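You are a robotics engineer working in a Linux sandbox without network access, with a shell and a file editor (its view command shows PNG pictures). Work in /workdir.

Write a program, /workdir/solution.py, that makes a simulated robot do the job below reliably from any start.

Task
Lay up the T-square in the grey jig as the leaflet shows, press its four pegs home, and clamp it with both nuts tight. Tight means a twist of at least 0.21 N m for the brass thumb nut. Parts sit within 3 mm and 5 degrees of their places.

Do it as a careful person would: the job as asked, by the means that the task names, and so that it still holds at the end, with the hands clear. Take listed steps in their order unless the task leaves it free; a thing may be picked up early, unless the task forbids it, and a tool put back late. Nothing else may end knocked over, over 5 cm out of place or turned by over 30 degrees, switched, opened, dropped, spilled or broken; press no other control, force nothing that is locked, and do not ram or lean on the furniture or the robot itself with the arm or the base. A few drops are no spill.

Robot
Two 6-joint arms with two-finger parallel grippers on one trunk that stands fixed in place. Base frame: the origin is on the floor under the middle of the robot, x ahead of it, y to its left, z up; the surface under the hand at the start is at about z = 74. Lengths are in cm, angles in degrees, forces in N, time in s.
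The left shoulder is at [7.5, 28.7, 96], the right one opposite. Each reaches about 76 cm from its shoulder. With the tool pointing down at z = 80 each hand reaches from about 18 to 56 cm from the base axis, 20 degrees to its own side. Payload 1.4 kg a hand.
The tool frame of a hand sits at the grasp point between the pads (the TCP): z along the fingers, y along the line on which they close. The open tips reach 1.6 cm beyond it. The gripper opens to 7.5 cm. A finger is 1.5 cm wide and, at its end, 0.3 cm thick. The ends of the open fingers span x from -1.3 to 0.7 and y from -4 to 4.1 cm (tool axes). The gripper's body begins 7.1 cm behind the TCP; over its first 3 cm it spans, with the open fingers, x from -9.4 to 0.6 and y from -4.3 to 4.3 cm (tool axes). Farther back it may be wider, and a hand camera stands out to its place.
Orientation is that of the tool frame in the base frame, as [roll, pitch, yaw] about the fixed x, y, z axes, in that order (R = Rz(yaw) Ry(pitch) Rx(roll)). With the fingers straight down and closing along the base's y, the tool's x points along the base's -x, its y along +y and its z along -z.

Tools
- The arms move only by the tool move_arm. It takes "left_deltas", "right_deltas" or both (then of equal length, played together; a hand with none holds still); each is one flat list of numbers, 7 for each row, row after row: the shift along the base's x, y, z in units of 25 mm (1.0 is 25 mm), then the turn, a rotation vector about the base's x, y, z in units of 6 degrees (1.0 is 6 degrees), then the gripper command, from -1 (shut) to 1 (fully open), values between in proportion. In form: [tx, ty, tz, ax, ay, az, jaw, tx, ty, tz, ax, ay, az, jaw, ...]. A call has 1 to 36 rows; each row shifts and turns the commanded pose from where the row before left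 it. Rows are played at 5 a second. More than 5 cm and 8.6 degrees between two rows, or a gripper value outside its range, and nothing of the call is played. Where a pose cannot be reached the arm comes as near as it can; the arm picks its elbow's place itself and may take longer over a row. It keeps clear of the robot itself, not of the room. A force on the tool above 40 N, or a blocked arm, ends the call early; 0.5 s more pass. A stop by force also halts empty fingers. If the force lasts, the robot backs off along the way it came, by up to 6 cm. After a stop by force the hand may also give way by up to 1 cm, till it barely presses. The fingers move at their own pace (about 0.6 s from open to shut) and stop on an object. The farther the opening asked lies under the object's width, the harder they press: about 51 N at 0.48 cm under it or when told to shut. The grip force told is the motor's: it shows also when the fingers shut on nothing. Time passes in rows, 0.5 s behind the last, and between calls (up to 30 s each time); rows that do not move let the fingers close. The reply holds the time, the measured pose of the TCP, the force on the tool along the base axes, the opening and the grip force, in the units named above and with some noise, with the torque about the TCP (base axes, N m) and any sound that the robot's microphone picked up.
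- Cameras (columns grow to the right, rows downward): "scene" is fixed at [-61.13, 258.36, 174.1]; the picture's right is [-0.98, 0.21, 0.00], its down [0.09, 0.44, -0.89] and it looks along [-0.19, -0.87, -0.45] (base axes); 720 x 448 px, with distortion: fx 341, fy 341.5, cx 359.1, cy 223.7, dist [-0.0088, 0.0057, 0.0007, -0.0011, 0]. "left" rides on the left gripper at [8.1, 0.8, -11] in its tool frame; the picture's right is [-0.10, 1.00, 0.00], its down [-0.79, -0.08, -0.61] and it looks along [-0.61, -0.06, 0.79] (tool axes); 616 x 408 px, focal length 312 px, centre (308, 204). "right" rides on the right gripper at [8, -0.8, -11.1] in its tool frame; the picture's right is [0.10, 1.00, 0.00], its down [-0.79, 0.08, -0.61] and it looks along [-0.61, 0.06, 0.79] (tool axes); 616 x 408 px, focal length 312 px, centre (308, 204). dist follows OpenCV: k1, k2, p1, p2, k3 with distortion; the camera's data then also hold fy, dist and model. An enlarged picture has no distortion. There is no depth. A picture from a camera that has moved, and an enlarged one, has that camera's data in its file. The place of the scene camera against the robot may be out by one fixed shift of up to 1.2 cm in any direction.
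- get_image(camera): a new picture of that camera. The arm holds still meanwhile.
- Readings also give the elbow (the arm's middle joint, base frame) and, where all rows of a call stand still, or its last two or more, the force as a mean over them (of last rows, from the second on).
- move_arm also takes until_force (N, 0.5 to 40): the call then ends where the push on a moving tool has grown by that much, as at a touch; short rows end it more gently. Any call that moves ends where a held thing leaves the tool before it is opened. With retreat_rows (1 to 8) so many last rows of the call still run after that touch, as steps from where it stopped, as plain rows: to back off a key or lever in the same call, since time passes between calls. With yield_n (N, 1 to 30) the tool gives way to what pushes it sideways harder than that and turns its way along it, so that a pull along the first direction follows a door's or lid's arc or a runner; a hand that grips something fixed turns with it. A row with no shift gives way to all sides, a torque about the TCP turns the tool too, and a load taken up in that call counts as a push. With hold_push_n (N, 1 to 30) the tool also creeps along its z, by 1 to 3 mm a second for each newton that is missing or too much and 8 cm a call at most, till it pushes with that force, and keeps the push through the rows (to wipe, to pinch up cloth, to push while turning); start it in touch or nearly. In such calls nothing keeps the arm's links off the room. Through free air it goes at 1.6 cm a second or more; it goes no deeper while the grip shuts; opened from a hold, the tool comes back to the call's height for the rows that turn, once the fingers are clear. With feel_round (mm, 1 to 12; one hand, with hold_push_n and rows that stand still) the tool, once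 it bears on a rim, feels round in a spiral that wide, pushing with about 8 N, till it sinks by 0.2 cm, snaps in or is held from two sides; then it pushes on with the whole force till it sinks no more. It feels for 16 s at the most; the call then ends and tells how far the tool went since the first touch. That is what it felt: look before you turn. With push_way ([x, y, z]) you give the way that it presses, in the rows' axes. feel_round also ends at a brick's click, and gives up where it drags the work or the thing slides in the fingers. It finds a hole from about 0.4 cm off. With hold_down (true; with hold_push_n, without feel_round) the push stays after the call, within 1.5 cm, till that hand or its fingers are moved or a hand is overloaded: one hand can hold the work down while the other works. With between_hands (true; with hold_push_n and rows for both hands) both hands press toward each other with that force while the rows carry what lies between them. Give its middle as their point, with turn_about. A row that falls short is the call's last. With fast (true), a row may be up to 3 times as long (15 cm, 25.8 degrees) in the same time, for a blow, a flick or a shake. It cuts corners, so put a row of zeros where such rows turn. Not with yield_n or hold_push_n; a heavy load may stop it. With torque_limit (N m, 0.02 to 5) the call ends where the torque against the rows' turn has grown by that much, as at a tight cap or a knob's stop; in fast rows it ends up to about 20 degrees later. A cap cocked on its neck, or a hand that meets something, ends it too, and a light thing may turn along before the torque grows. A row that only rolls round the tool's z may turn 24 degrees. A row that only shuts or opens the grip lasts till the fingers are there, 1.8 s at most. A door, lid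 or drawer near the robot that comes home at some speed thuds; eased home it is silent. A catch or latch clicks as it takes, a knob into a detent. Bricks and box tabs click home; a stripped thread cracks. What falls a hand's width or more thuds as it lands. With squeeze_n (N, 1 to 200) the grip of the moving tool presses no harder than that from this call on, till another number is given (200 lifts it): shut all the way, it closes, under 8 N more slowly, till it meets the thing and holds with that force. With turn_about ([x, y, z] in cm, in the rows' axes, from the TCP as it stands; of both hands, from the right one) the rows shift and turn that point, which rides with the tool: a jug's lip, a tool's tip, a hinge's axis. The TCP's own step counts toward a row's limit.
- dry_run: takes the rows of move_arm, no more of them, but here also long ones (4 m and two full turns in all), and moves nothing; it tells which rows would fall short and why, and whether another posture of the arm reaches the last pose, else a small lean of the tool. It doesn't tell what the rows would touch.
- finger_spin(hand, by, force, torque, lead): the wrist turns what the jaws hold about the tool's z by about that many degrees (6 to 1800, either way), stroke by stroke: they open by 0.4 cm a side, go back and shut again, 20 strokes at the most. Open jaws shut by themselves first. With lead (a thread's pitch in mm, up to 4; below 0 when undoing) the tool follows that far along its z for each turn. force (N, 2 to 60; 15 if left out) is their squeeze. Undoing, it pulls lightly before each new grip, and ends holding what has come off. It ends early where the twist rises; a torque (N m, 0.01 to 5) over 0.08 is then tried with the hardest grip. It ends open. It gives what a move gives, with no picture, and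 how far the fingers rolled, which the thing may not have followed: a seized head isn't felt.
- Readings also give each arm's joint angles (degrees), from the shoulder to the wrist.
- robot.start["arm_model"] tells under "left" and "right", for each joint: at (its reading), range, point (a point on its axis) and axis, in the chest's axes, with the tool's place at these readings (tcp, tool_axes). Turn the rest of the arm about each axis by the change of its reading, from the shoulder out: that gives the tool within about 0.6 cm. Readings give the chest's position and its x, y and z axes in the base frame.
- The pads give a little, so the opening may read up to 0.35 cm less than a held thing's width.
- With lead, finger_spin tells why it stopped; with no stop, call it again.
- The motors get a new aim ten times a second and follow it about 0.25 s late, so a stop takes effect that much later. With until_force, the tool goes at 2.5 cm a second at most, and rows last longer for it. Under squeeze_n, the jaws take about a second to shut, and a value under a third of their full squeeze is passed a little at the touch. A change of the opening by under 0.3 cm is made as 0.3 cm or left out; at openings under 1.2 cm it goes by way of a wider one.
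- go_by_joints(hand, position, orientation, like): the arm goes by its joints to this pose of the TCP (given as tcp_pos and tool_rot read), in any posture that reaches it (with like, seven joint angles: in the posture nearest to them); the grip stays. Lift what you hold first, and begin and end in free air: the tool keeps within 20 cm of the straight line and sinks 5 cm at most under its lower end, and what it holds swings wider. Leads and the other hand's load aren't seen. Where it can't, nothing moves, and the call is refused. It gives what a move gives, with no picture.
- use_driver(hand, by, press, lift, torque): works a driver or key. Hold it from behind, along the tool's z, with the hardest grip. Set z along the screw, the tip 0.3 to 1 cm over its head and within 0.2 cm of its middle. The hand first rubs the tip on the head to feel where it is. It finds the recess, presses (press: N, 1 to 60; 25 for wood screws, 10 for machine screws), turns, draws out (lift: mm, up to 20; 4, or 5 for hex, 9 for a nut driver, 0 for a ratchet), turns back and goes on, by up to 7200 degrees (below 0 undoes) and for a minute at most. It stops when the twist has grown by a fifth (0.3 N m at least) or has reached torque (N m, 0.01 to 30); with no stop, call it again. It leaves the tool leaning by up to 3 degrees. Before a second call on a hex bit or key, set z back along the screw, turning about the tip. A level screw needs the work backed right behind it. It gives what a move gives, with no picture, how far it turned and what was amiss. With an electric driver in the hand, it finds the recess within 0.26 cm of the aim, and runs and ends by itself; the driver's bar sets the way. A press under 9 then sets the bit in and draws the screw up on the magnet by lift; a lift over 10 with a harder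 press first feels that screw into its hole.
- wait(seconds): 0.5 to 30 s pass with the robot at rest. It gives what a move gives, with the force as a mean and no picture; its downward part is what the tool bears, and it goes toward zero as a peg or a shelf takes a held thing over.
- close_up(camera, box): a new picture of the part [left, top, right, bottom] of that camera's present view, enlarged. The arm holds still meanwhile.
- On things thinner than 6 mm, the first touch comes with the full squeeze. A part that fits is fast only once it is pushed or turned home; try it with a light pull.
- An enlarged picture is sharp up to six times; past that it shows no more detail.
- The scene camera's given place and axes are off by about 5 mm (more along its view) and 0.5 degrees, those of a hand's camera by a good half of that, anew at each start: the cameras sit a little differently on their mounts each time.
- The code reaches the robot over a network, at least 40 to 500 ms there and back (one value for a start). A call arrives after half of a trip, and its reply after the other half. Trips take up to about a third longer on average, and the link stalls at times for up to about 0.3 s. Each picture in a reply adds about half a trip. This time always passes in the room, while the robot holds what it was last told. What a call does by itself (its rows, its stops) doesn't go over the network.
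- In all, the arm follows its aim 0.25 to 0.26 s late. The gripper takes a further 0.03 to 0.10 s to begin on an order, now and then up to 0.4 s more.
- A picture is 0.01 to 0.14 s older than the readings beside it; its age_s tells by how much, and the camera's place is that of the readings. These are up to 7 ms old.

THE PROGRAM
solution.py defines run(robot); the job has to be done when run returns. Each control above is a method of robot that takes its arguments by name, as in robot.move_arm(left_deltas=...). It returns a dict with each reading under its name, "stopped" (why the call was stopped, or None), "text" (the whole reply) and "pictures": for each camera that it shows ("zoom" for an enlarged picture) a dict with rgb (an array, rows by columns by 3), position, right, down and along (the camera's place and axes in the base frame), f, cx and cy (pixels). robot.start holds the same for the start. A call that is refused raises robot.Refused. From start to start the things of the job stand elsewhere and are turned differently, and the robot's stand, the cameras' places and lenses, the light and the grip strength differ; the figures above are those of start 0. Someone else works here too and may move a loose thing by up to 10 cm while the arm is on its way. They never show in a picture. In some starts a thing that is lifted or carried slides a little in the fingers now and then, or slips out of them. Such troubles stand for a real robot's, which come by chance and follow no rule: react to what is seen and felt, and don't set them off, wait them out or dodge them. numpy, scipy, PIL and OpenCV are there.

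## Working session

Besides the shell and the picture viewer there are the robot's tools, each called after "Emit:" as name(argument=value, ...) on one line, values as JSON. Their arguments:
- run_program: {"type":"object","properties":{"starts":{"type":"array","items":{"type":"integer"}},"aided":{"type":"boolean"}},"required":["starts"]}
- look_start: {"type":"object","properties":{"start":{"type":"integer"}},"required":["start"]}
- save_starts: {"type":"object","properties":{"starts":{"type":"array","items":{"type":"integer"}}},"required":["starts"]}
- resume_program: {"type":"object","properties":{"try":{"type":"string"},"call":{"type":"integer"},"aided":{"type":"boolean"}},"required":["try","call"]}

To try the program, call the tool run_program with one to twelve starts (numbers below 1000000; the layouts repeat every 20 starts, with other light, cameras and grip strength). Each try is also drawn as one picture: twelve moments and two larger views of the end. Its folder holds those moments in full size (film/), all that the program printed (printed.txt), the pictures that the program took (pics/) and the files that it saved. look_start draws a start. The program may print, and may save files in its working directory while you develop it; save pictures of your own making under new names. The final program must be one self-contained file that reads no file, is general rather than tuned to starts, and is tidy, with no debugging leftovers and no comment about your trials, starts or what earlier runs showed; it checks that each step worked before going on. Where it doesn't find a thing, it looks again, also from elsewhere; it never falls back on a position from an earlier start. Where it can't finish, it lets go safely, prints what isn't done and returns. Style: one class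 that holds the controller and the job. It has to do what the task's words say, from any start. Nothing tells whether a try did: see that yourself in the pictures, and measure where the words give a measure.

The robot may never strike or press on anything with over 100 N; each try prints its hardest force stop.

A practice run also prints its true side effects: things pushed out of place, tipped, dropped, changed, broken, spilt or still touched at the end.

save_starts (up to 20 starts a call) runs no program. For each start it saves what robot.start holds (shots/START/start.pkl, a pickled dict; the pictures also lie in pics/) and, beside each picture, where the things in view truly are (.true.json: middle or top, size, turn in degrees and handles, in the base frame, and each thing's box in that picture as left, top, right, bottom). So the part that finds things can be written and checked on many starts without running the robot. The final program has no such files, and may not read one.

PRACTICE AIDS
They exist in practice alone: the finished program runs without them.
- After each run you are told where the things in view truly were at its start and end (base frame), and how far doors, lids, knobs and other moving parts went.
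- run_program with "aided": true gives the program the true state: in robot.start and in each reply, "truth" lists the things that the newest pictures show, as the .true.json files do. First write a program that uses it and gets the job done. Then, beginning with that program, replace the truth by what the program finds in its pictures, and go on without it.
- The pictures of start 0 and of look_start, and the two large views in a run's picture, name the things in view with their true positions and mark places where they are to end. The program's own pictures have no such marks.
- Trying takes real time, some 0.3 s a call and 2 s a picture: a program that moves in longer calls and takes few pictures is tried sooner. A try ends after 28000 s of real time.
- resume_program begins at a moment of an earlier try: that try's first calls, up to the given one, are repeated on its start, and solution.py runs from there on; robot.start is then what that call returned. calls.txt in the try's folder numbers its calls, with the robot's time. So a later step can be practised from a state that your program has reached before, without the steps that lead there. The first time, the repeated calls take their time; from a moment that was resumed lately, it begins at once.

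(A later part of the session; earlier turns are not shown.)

```bash
cd /workdir; ls runs/060_start110/film | head -20; ls runs/060_start110 | grep -v "^see_\|^ck_"; for s in 110 111 114 116 117 118 120 121; do echo "=== $s"; tac runs/060_start$s/log.txt | sed '/^DROP/q' | tac | grep -E "DROP|lying|seek|grip " | awk '!a[$0]++' | head -9 | cut -c1-130 | sed 's/  */ /g'; done
```

```text
00_0s.png
01_46s.png
02_92s.png
03_147s.png
04_215s.png
05_299s.png
06_413s.png
07_568s.png
08_743s.png
09_916s.png
10_1072s.png
11_1195s.png
calls.txt
film
film.png
log.txt
pics
printed.txt
solution.py
stray_549.pkl
=== 110
DROP bar 0.92 [46.31 4.52 84.35]
 lying 693 bar 0.42 [49.8 11.6 74.99] 169.6 [-0.01 -0.13]
 lying 696 bar 0.45 [49.9 11.53 74.59] 169.7 [0.22 0.17]
 seek bar [46.31 4.55 84.31] -9.9 -> [49.9 11.53 74.59] 169.7 0.3
 grip bar -0.07 left [-3. 0. 0.25] 6 at [49.9 11.53 74.59] -10
=== 111
DROP dark cheek 0.66 [51.11 10.38 83.67]
 lying 64 dark cheek 0.37 [52.11 11.3 74.96] 172.6 [-1.81 -0.15]
 lying 67 dark cheek 0.48 [52.02 11.22 74.67] 172.5 [0.28 0.14]
 seek dark cheek [51.11 10.36 83.7 ] -6.5 -> [52.02 11.22 74.67] 172.5 0.3
 grip dark cheek -0.2 left [3.2 0. 0.15] 10 at [52.02 11.22 74.67] -7
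=== 114
DROP dark cheek 0.86 [47.8 3.36 82.78]
 lying 70 dark cheek 0.22 [51.24 12.85 75.12] 178.2 [ 0.04 -0.53]
 lying 73 dark cheek 0.2 [51.44 12.86 74.9 ] 178.1 [-0.07 -0.03]
 lying 76 dark cheek 0.44 [50.67 12.38 76.76] 178.1 [-22.73 -1.07]
!! MISHAP 76 RuntimeError('the dark cheek was not found') ['lay', 'fetch', 'make_ready', '_seek', 'seek']
 lying 81 dark cheek 0.23 [51.37 12.79 75.06] 178.2 [-0.01 0.06]
 lying 84 dark cheek 0.2 [51.25 13.23 75.89] 178.2 [-0.03 -0.02]
 lying 87 dark cheek 0.44 [50.64 12.16 76.7 ] 178.2 [-7.26 -0.52]
!! MISHAP 87 RuntimeError('the dark cheek was not found') ['lay', 'fetch', 'make_ready', '_seek', 'seek']
=== 116
DROP dark cheek 0.81 [49.35 4.84 83.82]
 lying 66 dark cheek 0.22 [51.5 11.6 75.06] 170.3 [ 0. -0.]
 lying 69 dark cheek 0.29 [51.59 11.58 74.56] 170.5 [0.05 0.15]
 lying 72 dark cheek 0.47 [51.81 11.43 74.71] 170.3 [-0.06 0.28]
!! MISHAP 72 RuntimeError('the dark cheek was not found') ['lay', 'fetch', 'make_ready', '_seek', 'seek']
 lying 77 dark cheek 0.26 [51.58 11.6 74.88] 170.4 [ 0.01 -0.17]
 lying 80 dark cheek 0.3 [51.61 11.53 74.51] 170.6 [0.04 0.17]
 lying 83 dark cheek 0.47 [51.85 11.47 74.71] 170.3 [-0.08 0.29]
!! MISHAP 83 RuntimeError('the dark cheek was not found') ['lay', 'fetch', 'make_ready', '_seek', 'seek']
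=== 117
DROP red cheek 0.4 [55.17 24.74 83.44]
 lying 358 red cheek 0.59 [55.37 29.4 75.3 ] 1.0 [13.17 -0.06]
 lying 361 red cheek 0.57 [55.45 29.5 74.84] 1.5 [15.09 -0.57]
 seek red cheek [55.18 24.72 83.48] -1.8 -> [55.45 29.5 74.84] 1.5 15.1
 grip red cheek -0.13 left [3. 0. 0.04] 10 at [55.45 29.5 74.84] 1
=== 118
DROP red cheek 0.56 [53.81 18.21 83.96]
 lying 364 red cheek 0.58 [54.73 22.07 75.12] 179.3 [-10.76 -0.31]
 lying 367 red cheek 0.59 [54.67 22.09 75.13] 179.7 [-14.68 0.16]
 seek red cheek [53.82 18.2 83.99] -4.7 -> [54.67 22.09 75.13] 179.7 14.7
 grip red cheek -0.11 left [2.2 0. 0.04] 10 at [54.67 22.09 75.13] 0
=== 120
DROP stem 0.86 [46.09 -9.33 83.17]
 lying 125 stem 0.0 [53.37 14.64 76. ] 179.0 [0. 0.]
 lying 128 stem 0.0 [ 30.87 -14.76 79.3 ] 177.0 [0. 0.]
 lying 131 stem 0.0 [70.92 -2.46 79.3 ] -89.9 [0. 0.]
!! MISHAP 131 RuntimeError('the stem was not found') ['lay_stem', '_seek', 'seek']
 lying 136 stem 0.0 [ 64.32 -26.46 75.1 ] 63.4 [0. 0.]
 lying 139 stem 0.0 [ 31.17 -13.56 79.3 ] -176.9 [0. 0.]
 lying 142 stem 0.0 [70.92 -2.46 79.3 ] -90.9 [0. 0.]
!! MISHAP 142 RuntimeError('the stem was not found') ['lay_stem', '_seek', 'seek']
=== 121
DROP bar 0.71 [52.47 8.21 82.91]
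 lying 567 bar 0.5 [54.45 10.36 74.9 ] 172.9 [ 0.14 -0.24]
 seek bar [52.47 8.22 82.86] -6.2 -> [54.45 10.36 74.9 ] 172.9 0.3
 grip bar -0.25 left [-3. 0. 0.25] 2 at [54.45 10.36 74.9 ] -7
```

```bash
cd /workdir; wc -l src/*.py; cat mk.sh; cat src/a_*.py src/b_*.py
```

```text
   96 src/a_geom.py
  200 src/b_shapes.py
  330 src/c_vision.py
   92 src/d_arm.py
  201 src/e_ctrl.py
   69 src/f_survey.py
  395 src/g_move.py
  441 src/h_job.py
 1824 total
# usage: sh mk.sh [checkpoint.pkl]
cat src/[a-h]_*.py > solution.py
if [ -n "$1" ]; then python - "$1" >> solution.py <<'P'
import sys,base64,pickle
b=open(sys.argv[1],'rb').read(); print("\nSTATE=%r"%base64.b64encode(b)); print('call',pickle.loads(b)[0],file=sys.stderr)
P
else echo "STATE=None" >> solution.py; fi
cat devhook.py common.py exp.py >> solution.py
python -m py_compile solution.py
"""Lays up the T-square in its jig, presses the four pegs home and clamps it with both nuts.

Lengths are in cm and angles in degrees, except inside twists (radians). A pose is a 4 x 4 matrix.
"""
import contextlib
import functools
import itertools
from types import SimpleNamespace as Record

import cv2
import numpy as np
from numpy.linalg import inv, norm
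from scipy import fft
from scipy.optimize import least_squares
from scipy.spatial import ConvexHull
from scipy.spatial.transform import Rotation

X, Y, Z = np.eye(3)


# ---------------------------------------------------------------- poses

def pose(place=(0, 0, 0), axes=np.eye(3)):
    matrix = np.eye(4)
    matrix[:3, :3], matrix[:3, 3] = axes, place
    return matrix


def twist(vector):
    """The pose made of a shift and a rotation vector."""
    return pose(vector[:3], cv2.Rodrigues(np.array(vector[3:], float))[0])


def untwist(matrix):
    return np.r_[matrix[:3, 3], Rotation.from_matrix(matrix[:3, :3]).as_rotvec()]


def shift(x=0.0, y=0.0, z=0.0):
    return pose((x, y, z))


def turn(axis, degrees):
    return twist(np.r_[0, 0, 0, axis * np.radians(degrees)])


def flat(x, y, z, yaw=0.0):
    return shift(x, y, z) @ turn(Z, yaw)


def pointing(place, heading, tilt):
    """A tool at this place, its fingers raised from straight down by tilt toward heading."""
    return flat(*place, heading) @ turn(Y, 180 - tilt)


def tipped(place, heading, tilt):
    """As pointing, but with the lowest corner of the finger tips at this place."""
    return pointing(place, heading, tilt) @ shift(-0.66, 0, -1.6)


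def levelled(matrix):
    return flat(*matrix[:3, 3], yaw_of(matrix))


def apply(matrix, points):
    return np.asarray(points, float) @ matrix[:3, :3].T + matrix[:3, 3]


def gap(goal, start):
    """The shift and the rotation vector, in base axes, that lead from one pose to another."""
    return np.r_[goal[:3, 3] - start[:3, 3], untwist(goal @ inv(start))[3:]]


def yaw_of(matrix):
    return np.degrees(np.arctan2(matrix[1, 0] - matrix[0, 1], matrix[0, 0] + matrix[1, 1]))


def lean_of(matrix):
    return np.degrees(np.arccos(np.clip(matrix[2, 2], -1, 1)))


def wrap(degrees, period=360):
    return (degrees + period / 2) % period - period / 2


def unit(vectors):
    return vectors / (norm(vectors, axis=-1, keepdims=True) + 1e-12)


def grid(*axes):
    return np.stack(np.meshgrid(*axes, indexing="ij"), -1).reshape(-1, len(axes))


def span(reach, step):
    count = int(round(reach / step))
    return np.arange(-count, count + 1) * step


# ---------------------------------------------------------------- shapes
# A shape is a set of convex solids, which hide what lies behind them, and of edge points. An edge
# point is a row: place, direction, the normals of its two faces, and a radius. A radius above
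# zero marks the outline of a round rod, which depends on where it is seen from.

def solid(corners):
    corners = np.array(corners, float).reshape(-1, 3)
    planes = np.unique(ConvexHull(corners).equations.round(6), axis=0)
    return Record(solids=[(corners, planes)], edges=np.zeros((0, 13)))


def join(*shapes):
    return Record(solids=[one for shape in shapes for one in shape.solids],
                  edges=np.vstack([shape.edges for shape in shapes]))


def moved(shape, matrix):
    edges = shape.edges.copy()
    edges[:, :12] = (edges[:, :12].reshape(-1, 3) @ matrix[:3, :3].T).reshape(-1, 12)
    edges[:, :3] += matrix[:3, 3]
    return Record(solids=join(*[solid(apply(matrix, corners)) for corners, _ in shape.solids]).solids, edges=edges)


def line(start, end, face_a, face_b, step):
    start, end = np.array(start, float), np.array(end, float)
    count = int(round(norm(end - start) / step))
    rows = [np.r_[start + (end - start) * (i + 0.5) / count, unit(end - start), face_a, face_b, 0]
            for i in range(count)]
    return Record(solids=[], edges=np.array(rows).reshape(-1, 13))


def prism(rings, step, uprights=True):
    """A convex solid through level rings of corners, lowest first, each counter-clockwise."""
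    rings = np.array(rings, float)
    ahead = np.roll(rings, -1, 1)
    sides = unit(np.cross((ahead - rings)[:-1], np.diff(rings, axis=0)))
    faces = [[-Z] * rings.shape[1], *sides, [Z] * rings.shape[1]]
    parts = [solid(rings)]
    for k, i in np.ndindex(rings.shape[:2]):
        parts.append(line(rings[k, i], ahead[k, i], faces[k][i], faces[k + 1][i], step))
        if uprights and k < len(sides):
            parts.append(line(rings[k, i], rings[k + 1, i], sides[k, i - 1], sides[k, i], step))
    return join(*parts)


def block(xs, ys, zs, step, bevel=0.0):
    (x0, x1), (y0, y1) = sorted(xs), sorted(ys)
    levels = [(zs[0], 0), (zs[1] - 1.5 * bevel, 0)] + [(zs[1], bevel)] * (bevel > 0)
    return prism([[(x0 + b, y0 + b, z), (x1 - b, y0 + b, z), (x1 - b, y1 - b, z), (x0 + b, y1 - b, z)]
                  for z, b in levels], step)


def ring(x, y, z, radius, count):
    angles = np.arange(count) * 2 * np.pi / count
    return np.c_[x + radius * np.cos(angles), y + radius * np.sin(angles), np.full(count, z)]


def rim(x, y, z, radius, count=14, face=Z):
    """A level circle, such as the mouth of a hole."""
    along = np.cross(Z, ring(0, 0, 0, 1, count))
    faces = np.tile(np.r_[face, face, 0], (count, 1))
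    return Record(solids=[], edges=np.c_[ring(x, y, z, radius, count), along, faces])


def rod(x, y, zs, radius, step):
    """An upright round rod."""
    rows = [np.r_[x, y, z, side * Z, np.zeros(6), radius]
            for z in np.arange(zs[0] + step / 2, zs[1], step) for side in (1, -1)]
    body = solid([ring(x, y, z, 0.98 * radius, 12) for z in zs])
    return Record(solids=body.solids, edges=np.array(rows))


def cone(zs, radii):
    """A short round taper, with its two rims."""
    return prism([ring(0, 0, z, radius, 14) for z, radius in zip(zs, radii)], 0.13, uprights=False)


def strip(length, width, height, holes, radius):
    """A drilled strip of wood along x, with its origin in the middle of its underside."""
    body = block((-length / 2, length / 2), (-width / 2, width / 2), (0, height), 0.3)
    return join(body, *[rim(x, y, height, r) for (x, y), r in zip(holes, np.resize(radius, len(holes)))])


# The jig's origin is under the middle of its plate; x runs along the head, y from tail to head.
PLATE, BED, FENCE, STACK = 1.8, 2.6, 4.4, 4.65
HEAD, TAIL, STUD, STUD_TOP = 11.5, -12.0, 9.8, 7.1
BORES = (-4.75, -1.05, 1.05, 4.75)
TABLE, BOARD, BATTEN = 74.0, 0.9, 0.9
PEG_HOME, NUT_START, NUT_HOME, PITCH = 2.85, 6.55, 5.85, 0.125
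ON_END = shift(1.45, 0, 0.4) @ turn(Y, -90)     # a peg's frame within that of a fallen peg


def jig_shape():
    up = (PLATE, FENCE)
    parts = [block((-11.4, 11.4), (-16, 16), (0, PLATE), 0.8),
             block((-7.64, 7.64), (HEAD - 1.5, HEAD + 1.5), (PLATE, BED), 0.5),
             block((-0.9, 0.9), (HEAD + 1.94, HEAD + 2.74), up, 0.3, 0.15),
             block((-1.9, 1.9), (TAIL - 1.5, TAIL + 1.5), (PLATE, 3.55), 0.4)]
    for a in (1, -1):
        parts += [block((a * 7.64, a * 8.44), (HEAD - 2.74, HEAD + 2.74), up, 0.3, 0.15),
                  block((a * 6.2, a * 7.64), (HEAD + 1.94, HEAD + 2.74), up, 0.3, 0.15),
                  block((a * 6.2, a * 7.64), (HEAD - 1.94, HEAD - 2.74), up, 0.3, 0.15),
                  block((a * 1.94, a * 2.74), (TAIL - 1.5, TAIL + 1.5), up, 0.3, 0.15),
                  rod(a * STUD, HEAD, (PLATE, STUD_TOP - 0.15), 0.39, 0.25),
                  rim(a * STUD, HEAD, STUD_TOP, 0.3, 10)]
    return join(*parts)


def make_part(kind):
    """A loose part: its shape, size, holes, and the turn after which it looks the same."""
    bores = [(x, 0) for x in BORES]
    size, holes, period = {
        "dark cheek": ((15.2, 3.8, 0.95), bores, 180), "red cheek": ((15.2, 3.8, 0.6), bores, 180),
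        "stem": ((28, 3.8, 0.5), [(12.1, 1.05), (12.1, -1.05)], 360), "filler": ((5.7, 3.8, 0.5), [(0, 0)], 180),
        "bar": ((22.4, 3, 1.2), bores + [(-STUD, 0), (STUD, 0)], 180),
        "peg": ((0.8, 0.8, 2.9), [], 15), "fallen peg": ((2.9, 0.8, 0.8), [], 180),
        "nut": ((2.9, 2.9, 1.5), [(0, 0)], 30)}[kind]
    if kind == "peg":
        shape = join(rod(0, 0, (0.25, 2.65), 0.403, 0.1), cone((0, 0.25), (0.28, 0.4)), cone((2.65, 2.9), (0.4, 0.28)))
        shape.edges = shape.edges[(shape.edges[:, 12] > 0) | (np.abs(shape.edges[:, 2] - 1.45) > 1.3)]
    elif kind == "fallen peg":
        shape = moved(make_part("peg").shape, ON_END)
    elif kind == "nut":
        head = [apply(turn(Z, 15), ring(0, 0, z, 1.5, 12)) for z in (0.5, 1.5)]
        shape = join(prism(head, 0.26, uprights=False), rim(0, 0, 1.5, 0.425), rod(0, 0, (0, 0.5), 0.8, 0.17))
    else:
        shape = strip(*size, holes, [0.555] * 4 + [0.46] * 2 if kind == "bar" else 0.415)
    if kind == "stem":
        shape = join(shape, *[line((-14, y, 0.5), (14, y, 0.5), Z, Z, 0.3) for y in (-1.65, 1.65)])
    return Record(kind=kind, shape=shape, size=size, holes=holes, period=period,
                  pose=None, seat=None, home=None, lost=False, turned=0.0)


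def recast(peg, kind, where):
    """Makes a peg a standing or a fallen one, at this pose."""
    vars(peg).update(vars(make_part(kind)), pose=where)


def socket_shape():
    """The little block that a peg stands in."""
    return join(block((-0.95, 0.95), (-0.95, 0.95), (0, 1), 0.15), rim(0, 0, 1, 0.44))


def finger_edges(width):
    """The finger edges that a hand's own camera sees, in the tool frame."""
    parts = []
    for a in (1, -1):
        y = a * width / 2
        for start, end, step in [((0.47, y, 1.6), (-0.46, y, 1.6), 0.12),
                                 ((-0.75, y, 1.4), (-3.03, y + a * 0.07, -1.4), 0.18),
                                 ((0.68, y + a * 0.337, 1.3), (0.885, y + a * 0.615, -1.09), 0.2),
                                 ((0.92, y + a * 0.696, -1.52), (1.132, y + a * 1.564, -4), 0.11),
                                 ((0.656, y + a * 0.03, 1.6), (0.656, y + a * 0.13, 1.6), 0.05)]:
            parts.append(line(start, end, X, X, step))
    return join(*parts)


@functools.lru_cache(64)
def gripper_shape(width, camera=False):
    """The fingers, the gripper's body and, if asked for, the camera, in the tool frame."""
    parts = [block((-9.4, 0.6), (-4.6, 4.6), (-12, -7.1), 3)]
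    if camera:
        housing = [(-13, 0.6, 8.6), (-11.3, 0.6, 10), (-9.1, 8.2, 8.3)]
        parts.append(prism([[(back, -2.2, z), (front, -2.2, z), (front, 2.2, z), (back, 2.2, z)] for z, back, front in housing], 1))
    cuts = [(-6, -6.9, 1.3, 2.5), (-4, -5.2, 1.15, 1.6), (-1.4, -3.05, 0.92, 0.65), (1.6, -0.6, 0.66, 0.3)]
    for a in (1, -1):
        rings = []
        for z, back, front, thick in cuts:
            low, high = sorted((a * width / 2, a * (width / 2 + thick)))
            rings.append([(back, low, z), (front, low, z), (front, high, z), (back, high, z)])
        parts += [prism(rings[:3], 1), prism(rings[2:], 0.4)]
    return join(*parts)


def apart(first, second):
    """Roughly how far two things are from touching; below zero if they overlap."""
    def reach(one, other):
        points = np.vstack([one.shape.edges[:, :3]] + [corners for corners, _ in one.shape.solids])
        points = apply(inv(other.pose) @ one.pose, points)
        return min((points @ planes[:, :3].T + planes[:, 3]).max(1).min() for _, planes in other.shape.solids)

    boxes = [apply(one.pose, np.vstack([corners for corners, _ in one.shape.solids])) for one in (first, second)]
    rough = max((boxes[0].min(0) - boxes[1].max(0)).max(), (boxes[1].min(0) - boxes[0].max(0)).max())
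    return rough if rough > 2 else min(reach(first, second), reach(second, first))


def placed(thing, where):
    return Record(**{**vars(thing), "pose": where})


def width_of(part, grip):
    """How wide a part is between the fingers, with the tool at this pose in its frame."""
    return part.size[int(abs(grip[1, 1]) > 0.5)]


def box_of(part, grow=0.0):
    """The corners of the box round a part."""
    length, width, height = part.size
    return apply(part.pose, grid((-length / 2 - grow, length / 2 + grow), (-width / 2 - grow, width / 2 + grow), (0, height)))
```

```bash
cd /workdir; cat src/c_*.py src/d_*.py
```

```text
# ---------------------------------------------------------------- seeing
# A thing is a record with a shape and a pose. A shot is a record with a camera's pose and its
# views: the whole picture first, then any enlarged parts of it.

def make_view(picture):
    """A picture as brightness and two colour contrasts, all logarithmic, with its lens."""
    red, green, blue = np.log(picture["rgb"].astype(np.float32) + 25).transpose(2, 0, 1)
    colour = cv2.GaussianBlur(np.dstack([1.5 * (red - blue), 0.9 * (red + blue - 2 * green)]), (0, 0), 0.8)
    return Record(image=np.dstack([(red + green + blue) / 3, colour]), focal=picture["f"],
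                  centre=np.array([picture["cx"], picture["cy"]]))


def camera_of(picture):
    axes = np.array([picture["right"], picture["down"], picture["along"]]).T
    return pose(picture["position"], Rotation.from_matrix(axes).as_matrix())


def pixels(view, points):
    return view.centre + view.focal * points[..., :2] / np.maximum(points[..., 2:], 0.5)


def in_frame(view, where, margin=4):
    return ((where > margin) & (where < np.array(view.image.shape[1::-1]) - 1 - margin)).all(-1)


def sample(image, where):
    flat_list = where.reshape(-1, 2).astype(np.float32)
    padded = np.pad(flat_list, ((0, -len(flat_list) % 1024), (0, 0))).reshape(-1, 1024, 2)
    values = cv2.remap(image, padded, None, cv2.INTER_LINEAR)
    return values.reshape(-1, *image.shape[2:])[:len(flat_list)].reshape(where.shape[:-1] + image.shape[2:])


def hidden(thing, eye, points, grow=-0.02):
    """Which points lie behind or in the thing, grown by so much, as seen from eye."""
    local = apply(inv(thing.pose), np.vstack([eye, points]))
    covered = np.zeros(len(points), bool)
    for _, planes in thing.shape.solids:
        heights = local @ planes[:, :3].T + planes[:, 3] - grow
        a, b = heights[0], heights[1:]
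        crossing = a / np.where(np.abs(a - b) < 1e-9, 1e-9, a - b)
        enters = np.where((a > 0) & (b <= 0), crossing, 0).max(1)
        leaves = np.where((a <= 0) & (b > 0), crossing, 1).min(1)
        covered |= (enters < leaves) & ~((a > 0) & (b > 0)).any(1)
    return covered


def outline(thing, eye, others=()):
    """The places and directions of the thing's edge points that can be seen from eye."""
    rows, axes = thing.shape.edges, thing.pose[:3, :3]
    points, along = apply(thing.pose, rows[:, :3]), rows[:, 3:6] @ axes.T
    back = unit(eye - points)
    facing = np.maximum((back @ axes * rows[:, 6:9]).sum(1), (back @ axes * rows[:, 9:12]).sum(1))
    points = points + unit(np.cross(along, back)) * rows[:, 12:]
    seen = (facing > 0.08) | (rows[:, 12] > 0)
    seen[seen] = ~hidden(thing, eye, points[seen])
    for other in others:
        if other is not thing and seen.any():
            seen[seen] = ~hidden(other, eye, points[seen], getattr(other, "blur", -0.02))
    return points[seen], along[seen]


def find_edges(view, where, along, reach):
    """How far across each expected edge the likeliest real one lies (pixels), and how sure that is."""
    across = along[:, ::-1] * (-1, 1)
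    steps = span(np.ceil(2.5 * reach + 3), 0.5)
    spots = where[:, None] + steps[:, None] * across[:, None]
    shade = sum(sample(view.image, spots + k * along[:, None]) for k in (-1.5, 0, 1.5)) / 3
    slope = norm(shade[:, 5:-3] + shade[:, 6:-2] + shade[:, 7:-1] / 2
                 - shade[:, 3:-5] - shade[:, 2:-6] - shade[:, 1:-7] / 2, axis=2) / 2.5
    left, middle, right, steps = slope[:, :-2], slope[:, 1:-1], slope[:, 2:], steps[5:-5]
    sure = ((middle >= left) & (middle > right)) * middle ** 2 / (middle ** 2 + 0.08 ** 2)
    sure = sure * np.exp(-0.5 * (steps / reach) ** 2)
    best = np.arange(len(where)), (sure * np.sqrt(middle)).argmax(1)
    between = np.clip(0.5 * (left - right) / np.minimum(left - 2 * middle + right, -1e-9), -0.5, 0.5)
    return steps[best[1]] + 0.5 * between[best], sure[best]


def align(shots, things, others, pivot, spread, reaches, start=np.eye(4)):
    """The move of the things, as one body, that lays their edges on those in the shots.

    The move is expected to be within spread (three shifts, three turns) in the pivot's frame.
    reaches gives each round's search distance in pixels. Returns the move, the share of edge
    points that were met, and the move's covariance in the pivot's frame.
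    """
    prior = np.diag(1 / np.r_[spread[:3], np.radians(spread[3:])] ** 2)
    seen = []
    for shot in shots:
        eye = apply(inv(start), shot.camera[:3, 3])
        screens = [placed(other, inv(start) @ other.pose) for other in others if not any(other is thing for thing in things)]
        points, along = map(np.vstack, zip(*[outline(thing, eye, screens + list(things)) for thing in things]))
        seen.append((shot, apply(inv(pivot), points), along @ pivot[:3, :3]))
    move = inv(pivot) @ start @ pivot
    for reach in reaches:
        normal, pull, met = prior.copy(), -prior @ untwist(move), [np.zeros(5)]
        for shot, points, along in seen:
            to_camera = inv(shot.camera) @ pivot @ move
            ahead, tangent = apply(to_camera, points), along @ to_camera[:3, :3].T
            left_over = ahead[:, 2] > 2
            for view in shot.views[::-1]:
                where = pixels(view, ahead)
                use = left_over & in_frame(view, where)
                left_over = left_over & ~use
                if not use.any():
                    continue
                ray, depth = ahead[use, :2] / ahead[use, 2:], ahead[use, 2:]
                way = unit(tangent[use, :2] - ray * tangent[use, 2:])
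                miss, sure = find_edges(view, where[use], way, reach * (view.focal / shot.views[0].focal) ** 0.5)
                across = way[:, ::-1] * (-1, 1)
                rate = view.focal / depth * np.c_[across, -(across * ray).sum(1)] @ to_camera[:3, :3]
                rate = np.c_[rate, np.cross(points[use], rate)]
                normal += rate.T @ (rate * sure[:, None]) / 4
                pull += rate.T @ (sure * miss) / 4
                met.append(sure)
        move = move @ twist(np.linalg.solve(normal, pull))
    return pivot @ move @ inv(pivot), np.concatenate(met).mean(), inv(normal)


def cover(shot, view, things):
    """The part of the view that these things fill, as a mask."""
    mask = np.zeros(view.image.shape[:2], np.uint8)
    for thing in things:
        for corners, _ in thing.shape.solids:
            ahead = apply(inv(shot.camera) @ thing.pose, corners)
            if ahead[:, 2].max() > 2:
                cv2.fillConvexPoly(mask, cv2.convexHull(pixels(view, ahead).round().astype(np.int32)), 1)
    return cv2.dilate(mask, np.ones((7, 7), np.uint8)) > 0


def edge_field(view, masked, blur):
    """Edge strength times the cosine and sine of twice the edge's angle, for each pixel."""
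    image = cv2.GaussianBlur(view.image, (0, 0), 0.7)
    dx, dy = cv2.Sobel(image, cv2.CV_32F, 1, 0) / 4, cv2.Sobel(image, cv2.CV_32F, 0, 1) / 4
    xx, xy, yy = (dx * dx).sum(2), (dx * dy).sum(2), (dy * dy).sum(2)
    field = np.dstack([yy - xx, -2 * xy]) / (xx + yy + 0.15 ** 2)[..., None] * ~masked[..., None]
    return cv2.GaussianBlur(field.astype(np.float32), (0, 0), blur)


def scan(shot, view, field, points, along, shifts):
    """How well edge points agree with an edge field after each of these shifts."""
    axes = shot.camera[:3, :3]
    ahead = (apply(inv(shot.camera), points)[:, None] + shifts @ axes).astype(np.float32)
    tangent = (along @ axes).astype(np.float32)[:, None]
    ray = ahead[..., :2] / np.maximum(ahead[..., 2:], 0.5)
    u, v = (tangent[..., :2] - ray * tangent[..., 2:]).transpose(2, 0, 1)
    found = sample(field, view.centre.astype(np.float32) + np.float32(view.focal) * ray)
    return ((found[..., 0] * (u * u - v * v) + found[..., 1] * 2 * u * v) / (u * u + v * v + 1e-6)).mean(0)


def agreement(shot, field, thing, others):
    """How well a thing's long edges and, as much, its ends and holes agree with the shot's edge field."""
    points, along = outline(thing, shot.camera[:3, 3], others)
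    long = np.abs(along @ thing.pose[:3, 0]) > 0.8
    return sum(scan(shot, shot.views[0], field, points[some], along[some], np.zeros((1, 3)))[0] / 2
               for some in (long, ~long) if some.any())


def thin(points, along, count):
    keep = np.unique(np.linspace(0, len(points) - 1, count).astype(int)) if len(points) else []
    return points[keep], along[keep]


def jig_by_colour(shot, screens, floor):
    """Rough poses of the jig, from its blue fences and grey plate among the warm wood."""
    view = shot.views[0]
    warmth, free = view.image[..., 1], ~cover(shot, view, screens)
    grey = np.median(np.append(warmth[free & (warmth < 0.35)], 0))
    blue = (1 + np.tanh((grey - 0.3 - warmth) / 0.08)) * free
    cool = np.tanh((grey + 0.3 - warmth) / 0.15) * free
    fences = [grid((-8.04, 8.04), HEAD + span(2.4, 0.8), (3.2, 4.2)), grid((-6.8, 6.8), HEAD + span(2.3, 2.3)[::2], (3.2, 4.2)),
              grid((-0.5, 0.5), [HEAD + 2.3], (3.2, 4.2)), grid((-2.34, 2.34), TAIL + span(1, 1), (3.2, 4.2))]
    border = [grid((-10.6, 10.6), span(15, 3), [PLATE]), grid(span(9, 3), (-15.2, 15.2), [PLATE])]
    around = [grid((-13, 13), span(15, 3), [PLATE]), grid(span(9, 3), (-17.6, 17.6), [PLATE]),
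              grid(span(4, 1), [HEAD], [BED]), grid(span(1, 1), [TAIL], [3.55])]
    tests = [(blue, np.vstack(fences)), (cool, np.vstack(border)), (-cool, np.vstack(around))]

    def scores(tests, poses, blur):
        to_camera = inv(shot.camera) @ poses
        return sum(sample(cv2.GaussianBlur(image.astype(np.float32), (0, 0), blur), pixels(
            view, points @ to_camera[:, :3, :3].transpose(0, 2, 1) + to_camera[:, None, :3, 3])).mean(1)
            for image, points in tests)

    def stack(places, turns):
        poses = np.tile(np.eye(4), (len(places), 1, 1))
        poses[:, :3, 3], poses[:, :3, :3] = places, Rotation.from_rotvec(turns).as_matrix()
        return poses

    tries = grid(np.arange(34, 76, 1.5), span(36, 1.5), [floor], [0], [0], np.radians(np.arange(0, 360, 10)))
    wide = [(cv2.dilate(blue, np.ones((13, 13))), tests[0][1])] + tests[1:]
    marks = np.concatenate([scores(wide, stack(part[:, :3], part[:, 3:]), 5) for part in np.array_split(tries, 10)])
    rough, random = [], np.random.default_rng(0)
    for _ in range(3):
        best = tries[marks.argmax()]
        marks[(norm(tries[:, :2] - best[:2], axis=1) < 5) & (np.cos(tries[:, 5] - best[5]) > 0.9)] = -9
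        base, mean, scatter = twist(best), np.zeros(6), np.diag([1.5, 1.5, 1.5, 0.06, 0.06, 0.1]) ** 2
        for blur in np.geomspace(6, 1.5, 14):
            draws = random.multivariate_normal(mean, 1.5 * scatter, 400)
            merit = scores(tests, base @ stack(draws[:, :3], draws[:, 3:]), blur) - 0.02 * norm(draws[:, 2:5] / (2, 0.08, 0.08), axis=1) ** 2
            elite = draws[np.argsort(merit)[-60:]]
            mean, scatter = elite.mean(0), np.cov(elite.T)
        rough.append(base @ twist(mean))
    return rough



def from_above(shots, screens, plane, xs, ys):
    """The edges (as complex numbers) and the dark spots on a plane, merged from all shots."""
    points = apply(plane, grid(xs, ys, [0])).reshape(len(xs), len(ys), 3).transpose(1, 0, 2)
    edges, spots, weights = 0, 0, 1e-3
    for shot in shots:
        view, ahead = shot.views[0], apply(inv(shot.camera), points)
        where = pixels(view, ahead)
        taken = sample(cover(shot, view, [shot.gripper] + screens).astype(np.float32), where) > 0
        free = in_frame(view, where) & (ahead[..., 2] > 2) & ~taken
        image = sample(cv2.GaussianBlur(view.image, (0, 0), 0.7), where)
        dip = cv2.GaussianBlur(image[..., 0], (0, 0), 4.5) - cv2.GaussianBlur(image[..., 0], (0, 0), 1.5)
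        weight = free * (shot.camera[2, 3] - plane[2, 3]) / (ahead ** 2).sum(2)
        edges = edges + weight * (edge_field(Record(image=image), ~free, 1.2) @ (1, 1j))
        spots, weights = spots + weight * np.tanh(dip / 0.3), weights + weight
    return edges / weights, cv2.dilate(spots / weights, np.ones((3, 3)))


def search(shots, screens, thing, plane, area, count):
    """The likeliest poses, each with its merit, of a thing that lies on an area of a plane."""
    cell, top = 0.15, thing.size[2]
    xs, ys = (np.arange(low, high, cell) for low, high in area)
    edges, spots = from_above(shots, screens, plane @ shift(z=top), xs, ys)
    size = [fft.next_fast_len(n) for n in edges.shape]
    edges, spots = fft.fft2(edges.astype(np.complex64), size), fft.fft2(spots.astype(np.complex64), size)
    rows = thing.shape.edges[np.abs(thing.shape.edges[:, 2] - top) < 0.01]
    rows = rows[(rows[:, 8] < 0.5) | (rows[:, 11] < 0.5)]
    across = np.abs(rows[:, 4]) > 0.7
    share = np.where(across, 0.35 / across.sum(), 0.65 / (~across).sum())
    best, best_yaw = np.full(size, -1.0), np.zeros(size)
    for yaw in np.arange(0, thing.period, np.degrees(0.5 / thing.size[0])):
        spin, stamps = np.exp(1j * np.radians(yaw)), np.zeros((2, *size), np.complex64)
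        marks = [(rows[:, :2], share * (spin * (rows[:, 3:5] @ (1, 1j))) ** 2),
                 (np.reshape(thing.holes, (-1, 2)), 0.5 / max(len(thing.holes), 1))]
        for stamp, (places, values) in zip(stamps, marks):
            places = spin * (places @ (1, 1j)) / cell
            np.add.at(stamp, (np.rint(places.imag).astype(int) % size[0], np.rint(places.real).astype(int) % size[1]), values)
        stamps = fft.fft2(stamps).conj()
        score = fft.ifft2(edges * stamps[0] + spots * stamps[1]).real
        best_yaw[score > best], best = yaw, np.maximum(score, best)
    best, found = best[:len(ys), :len(xs)], []
    for _ in range(count):
        i, j = np.unravel_index(best.argmax(), best.shape)
        found.append((best[i, j], plane @ flat(xs[j], ys[i], 0, best_yaw[i, j])))
        best[np.hypot(*np.meshgrid(xs - xs[j], ys - ys[i])) < 0.8 * thing.size[1]] = -1
    return found


def search_pegs(shots, screens, level, area, count):
    """The likeliest places of upright pegs: a warm stripe over the shaded face of a socket."""
    places = grid(*(np.arange(low, high, 0.2) for low, high in area), [level])
    total, weights = 0, 4e-4
    for shot in shots:
        view, back = shot.views[0], shot.camera[:3, 3] - places
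        toward = unit(back * (1, 1, 0))
        image = np.dstack([cv2.GaussianBlur(view.image[..., :2], (0, 0), 0.8), ~cover(shot, view, [shot.gripper] + screens)])

        def at(nearer, aside, up):
            spots = places + nearer * toward + aside * np.cross(Z, toward) + up * Z
            return sample(image, pixels(view, apply(inv(shot.camera), spots))).T

        face, peg = (at(1, -0.4, 0.5) + at(1, 0.4, 0.5)) / 2, (at(0, 0, 2.1) + at(0, 0, 2.6)) / 2
        around = [at(2.1, 0, 0), at(0.8, -2.1, 0.5), at(0.8, 2.1, 0.5), (at(0.3, -0.7, 1) + at(0.3, 0.7, 1)) / 2]
        beside = [at(0, -0.9, 2.4), at(0, 0.9, 2.4), at(0, 0, 4.4)]
        weight = np.min([face, peg, *around, *beside], axis=0)[2] * (apply(inv(shot.camera), places)[:, 2] > 2) / (back ** 2).sum(1)
        total = total + weight * (np.tanh((np.min(around, axis=0) - face)[0] / 0.25)
                                  + np.tanh((peg - np.max(beside, axis=0))[1] / 0.15))
        weights = weights + weight
    score, found = total / weights, []
    for _ in range(count):
        found.append((score.max(), pose(places[score.argmax()])))
        score[norm(places - places[score.argmax()], axis=1) < 2] = -2
    return found


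def rod_merit(shot, image, middles, axis):
    """How much rods with these middles look like a peg: a short warm stripe between two edges.

    Also returns whether the shot shows them.
    """
    aside = unit(np.cross(axis, shot.camera[:3, 3] - middles))
    middle, ahead, beside = (pixels(shot.views[0], apply(inv(shot.camera), middles + step)) for step in (0, axis, aside))
    along, across = ahead - middle, beside - middle

    def at(lengths, width):
        return np.array([sample(image, middle + length * along + width * across).T for length in lengths])

    beyond = 1.45 + 0.5 * norm(across, axis=1, keepdims=True) / (norm(along, axis=1, keepdims=True) + 1e-6)
    inside, ends, sides = at(span(1, 1), 0), at((beyond, -beyond), 0), np.array([at(span(1, 1), w) for w in (0.75, -0.75)])
    edges = np.array([at((-0.9, -0.3, 0.3, 0.9), width).mean(0) for width in (0.4, -0.4)])
    edges = ((edges[:, 2] - 1j * edges[:, 3]) * (unit(along) @ (1, 1j)) ** 2).real
    warmth = inside[:, 1].mean(0)
    merit = (0.7 * np.tanh((warmth - sides[:, :, 1].mean(1).max(0)) / 0.08) + 0.4 * np.tanh((warmth - ends[:, 1].max(0)) / 0.08)
             + 0.25 * np.tanh((inside - sides.mean(0))[:, 0].max(0) / 0.15) + 1.2 * edges.min(0) + 0.3 * edges.max(0))
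    return merit, inside[:, 4].min(0) * in_frame(shot.views[0], middle, 12)


def search_stray_peg(shots, screens, places):
    """The merit, middle, yaw and lean of the likeliest peg that stands, leans or lies on a square of places."""
    images, finds, side = [], [], int(round(len(places) ** 0.5))
    for shot in shots:
        view, masked = shot.views[0], cover(shot, shot.views[0], [shot.gripper] + screens)
        layers = cv2.GaussianBlur(view.image[..., :2], (0, 0), 0.8), edge_field(view, masked, 1.0), ~masked
        images.append(np.dstack(layers).astype(np.float32))
    heights = {0: 1.45, 35: 1.9, 60: 1.05, 90: 0.4}     # of the middle: upright, in or against a socket, flat
    for yaw, lean in [(0, 0), *grid(np.arange(0, 360, 24), (35, 60)), *grid(np.arange(0, 180, 12), [90])]:
        axis = apply(turn(Z, yaw) @ turn(Y, lean), Z)
        middles, total, weights = places + heights[lean] * Z, 0, 1
        for shot, image in zip(shots, images):
            merit, seen = rod_merit(shot, image, middles, axis)
            nearby = cv2.dilate((merit * seen).reshape(side, side), np.ones((3, 3))).ravel()
            total, weights = total + (0.3 * merit + 0.7 * nearby) * seen, weights + seen
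        merit = total / weights - 0.07 * (0 < lean < 90)
        finds.append((merit.max(), middles[merit.argmax()], yaw, lean))
    return max(finds, key=lambda find: find[0])


def redness(shots, points):
    """How bright and warm these points are in the shots that show them."""
    values = []
    for shot in shots:
        view = shot.views[0]
        where = pixels(view, apply(inv(shot.camera), points))
        seen = in_frame(view, where) & ~hidden(shot.gripper, shot.camera[:3, 3], points)
        values += list(sample(view.image, where)[seen] @ (1, 1, 1))
    return np.median(values)

# ---------------------------------------------------------------- arms

BAND = np.array([0.34, 0.5, 0.92, 0.68, 0.6, 0.58])         # lag at which friction lets a joint go
BAND_GROWTH = np.array([0, 0.02, 0, 0.028, 0.023, 0])       # more of it for each cm of level leverage
SCATTER = np.array([0.09, 0.16, 0.27, 0.2, 0.13, 0.11])     # how unevenly a joint comes to rest
STIFFNESS = np.array([80, 80, 80, 11, 11, 11]) * np.pi / 180    # N m per degree of lag
RUN_UP = np.array([0.5, 0.6, 0.7, 0.7, 0.7, 0.7])
ELBOW_STRAIGHT = 18
SHOULDER, ELBOW = 1, 2


def make_arm(model, chest):
    """The chain of one arm's six moving joints."""
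    joints = [i for i, (low, high) in enumerate(model["range"]) if high > low]
    limits = np.array(model["range"], float)[joints]
    limits[ELBOW, 0] = ELBOW_STRAIGHT
    axes = Rotation.from_matrix(np.array(model["tool_axes"]).T).as_matrix()
    return Record(joints=joints, limits=limits, zero=np.array(model["at"])[joints],
                  points=np.array(model["point"])[joints] + chest, axes=unit(np.array(model["axis"])[joints]),
                  tool=pose(np.add(model["tcp"], chest), axes))


def forward(arm, angles):
    """The tool's pose, and its shift and turn per radian of each joint."""
    chain, points, axes = np.eye(4), [], []
    for point, axis, angle in zip(arm.points, arm.axes, np.radians(angles - arm.zero)):
        points.append(chain[:3, :3] @ point + chain[:3, 3])
        axes.append(chain[:3, :3] @ axis)
        spin = cv2.Rodrigues(axis * angle)[0]
        chain = chain @ pose(point - spin @ point, spin)
    tool = chain @ arm.tool
    return tool, np.vstack([np.cross(axes, tool[:3, 3] - points).T, np.transpose(axes)])


def friction(arm, angles):
    """How far each joint trails its aim while it moves."""
    return BAND + BAND_GROWTH * np.abs(forward(arm, angles)[1][2])


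def bearing(arm, place):
    """The direction from the shoulder to a place."""
    return np.degrees(np.arctan2(place[1] - arm.points[0, 1], place[0] - arm.points[0, 0]))


def roll_of(arm, tool):
    """How far the tool's heading is turned from the direction in which the arm points."""
    return abs(wrap(yaw_of(tool @ turn(Y, 180)) - bearing(arm, tool[:3, 3])))


def inverse(arm, goal, angles=None):
    """Joint angles for a tool pose, and the room (degrees) left to the nearest joint limit."""
    if angles is None:
        angles = np.array([bearing(arm, goal[:3, 3]) * arm.axes[0, 2], 50, 60, 60, 90, 0])
    weight = np.array([1, 1, 1, 10, 10, 10])
    for _ in range(30):
        tool, rates = forward(arm, angles)
        error, rates = gap(goal, tool) * weight, rates * weight[:, None]
        if norm(error) < 0.002:
            break
        step = np.degrees(np.linalg.solve(rates.T @ rates + 0.3 * np.eye(6), rates.T @ error))
        angles = angles + step * min(1, 20 / np.abs(step).max())
        angles[ELBOW] = max(angles[ELBOW], ELBOW_STRAIGHT - 3)
    room = np.minimum(angles - arm.limits[:, 0], arm.limits[:, 1] - angles).min()
    return angles, room if norm(error) < 0.02 else min(room, 0) - norm(error)


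def between(start, goal, step=2.0, angle=6.0):
    """Evenly spaced poses along the straight way to goal, the start left out."""
    way = gap(goal, start)
    count = int(max(1, np.ceil(norm(way[:3]) / step), np.ceil(np.degrees(norm(way[3:])) / angle)))
    return [pose(start[:3, 3] + t * way[:3], twist(t * way)[:3, :3] @ start[:3, :3])
            for t in np.arange(1, count + 1) / count]



# ---------------------------------------------------------------- the job

# Survey poses: x, y to the hand's own side, z, heading, tilt.
SURVEY = [(52, 27, 96, 0, 16), (43, 18, 95, 0, 7), (54, 9, 90, -10, 32), (44, 12, 92, -65, 10), (42, 3, 89, 15, 8)]
# For each kind of part: the finger tips' height over its underside, and their places along it, best first.
GRIPS = {"dark cheek": (0.15, [-3.5, 2.5, -4.2, 3.2]), "red cheek": (0.04, [-3.0, 2.2, -3.8, 3.0]),
         "filler": (0.04, [-0.2, -0.9, 0.5]), "bar": (0.25, [-0.5, -3.0]), "peg": (2.0, [-0.25]), "nut": (0.5, [-0.3]),
         "stem": (0.05, [-13.0]), "fallen peg": (0.03, [-0.15, -0.6])}
AROUND = grid((-2, 2), (-2.5, 2.5), (-1.5, 1.5))    # what an enlarged view takes in round a point
LEVELS = (0.2, 1.1, -0.7, 2.0, 3.1, 4.4)            # heights over the board at which a stray part may lie
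STEM_SEAT = flat(0, HEAD + 1.9 - 14, 3.55, 90)
FREE_SPOT = flat(8, -11.5, PLATE, 55)               # on the jig's plate, where a fallen peg can be stood up
FREE_RUN = (NUT_START - NUT_HOME) / PITCH * 360     # degrees that take a nut from its start to the bar
TIGHT = 0.45                                        # N m read at the wrist, whose friction takes up to 0.15
SEEN = 0.56                                         # share of a part's edges that a picture must show
TRIES = 8
```

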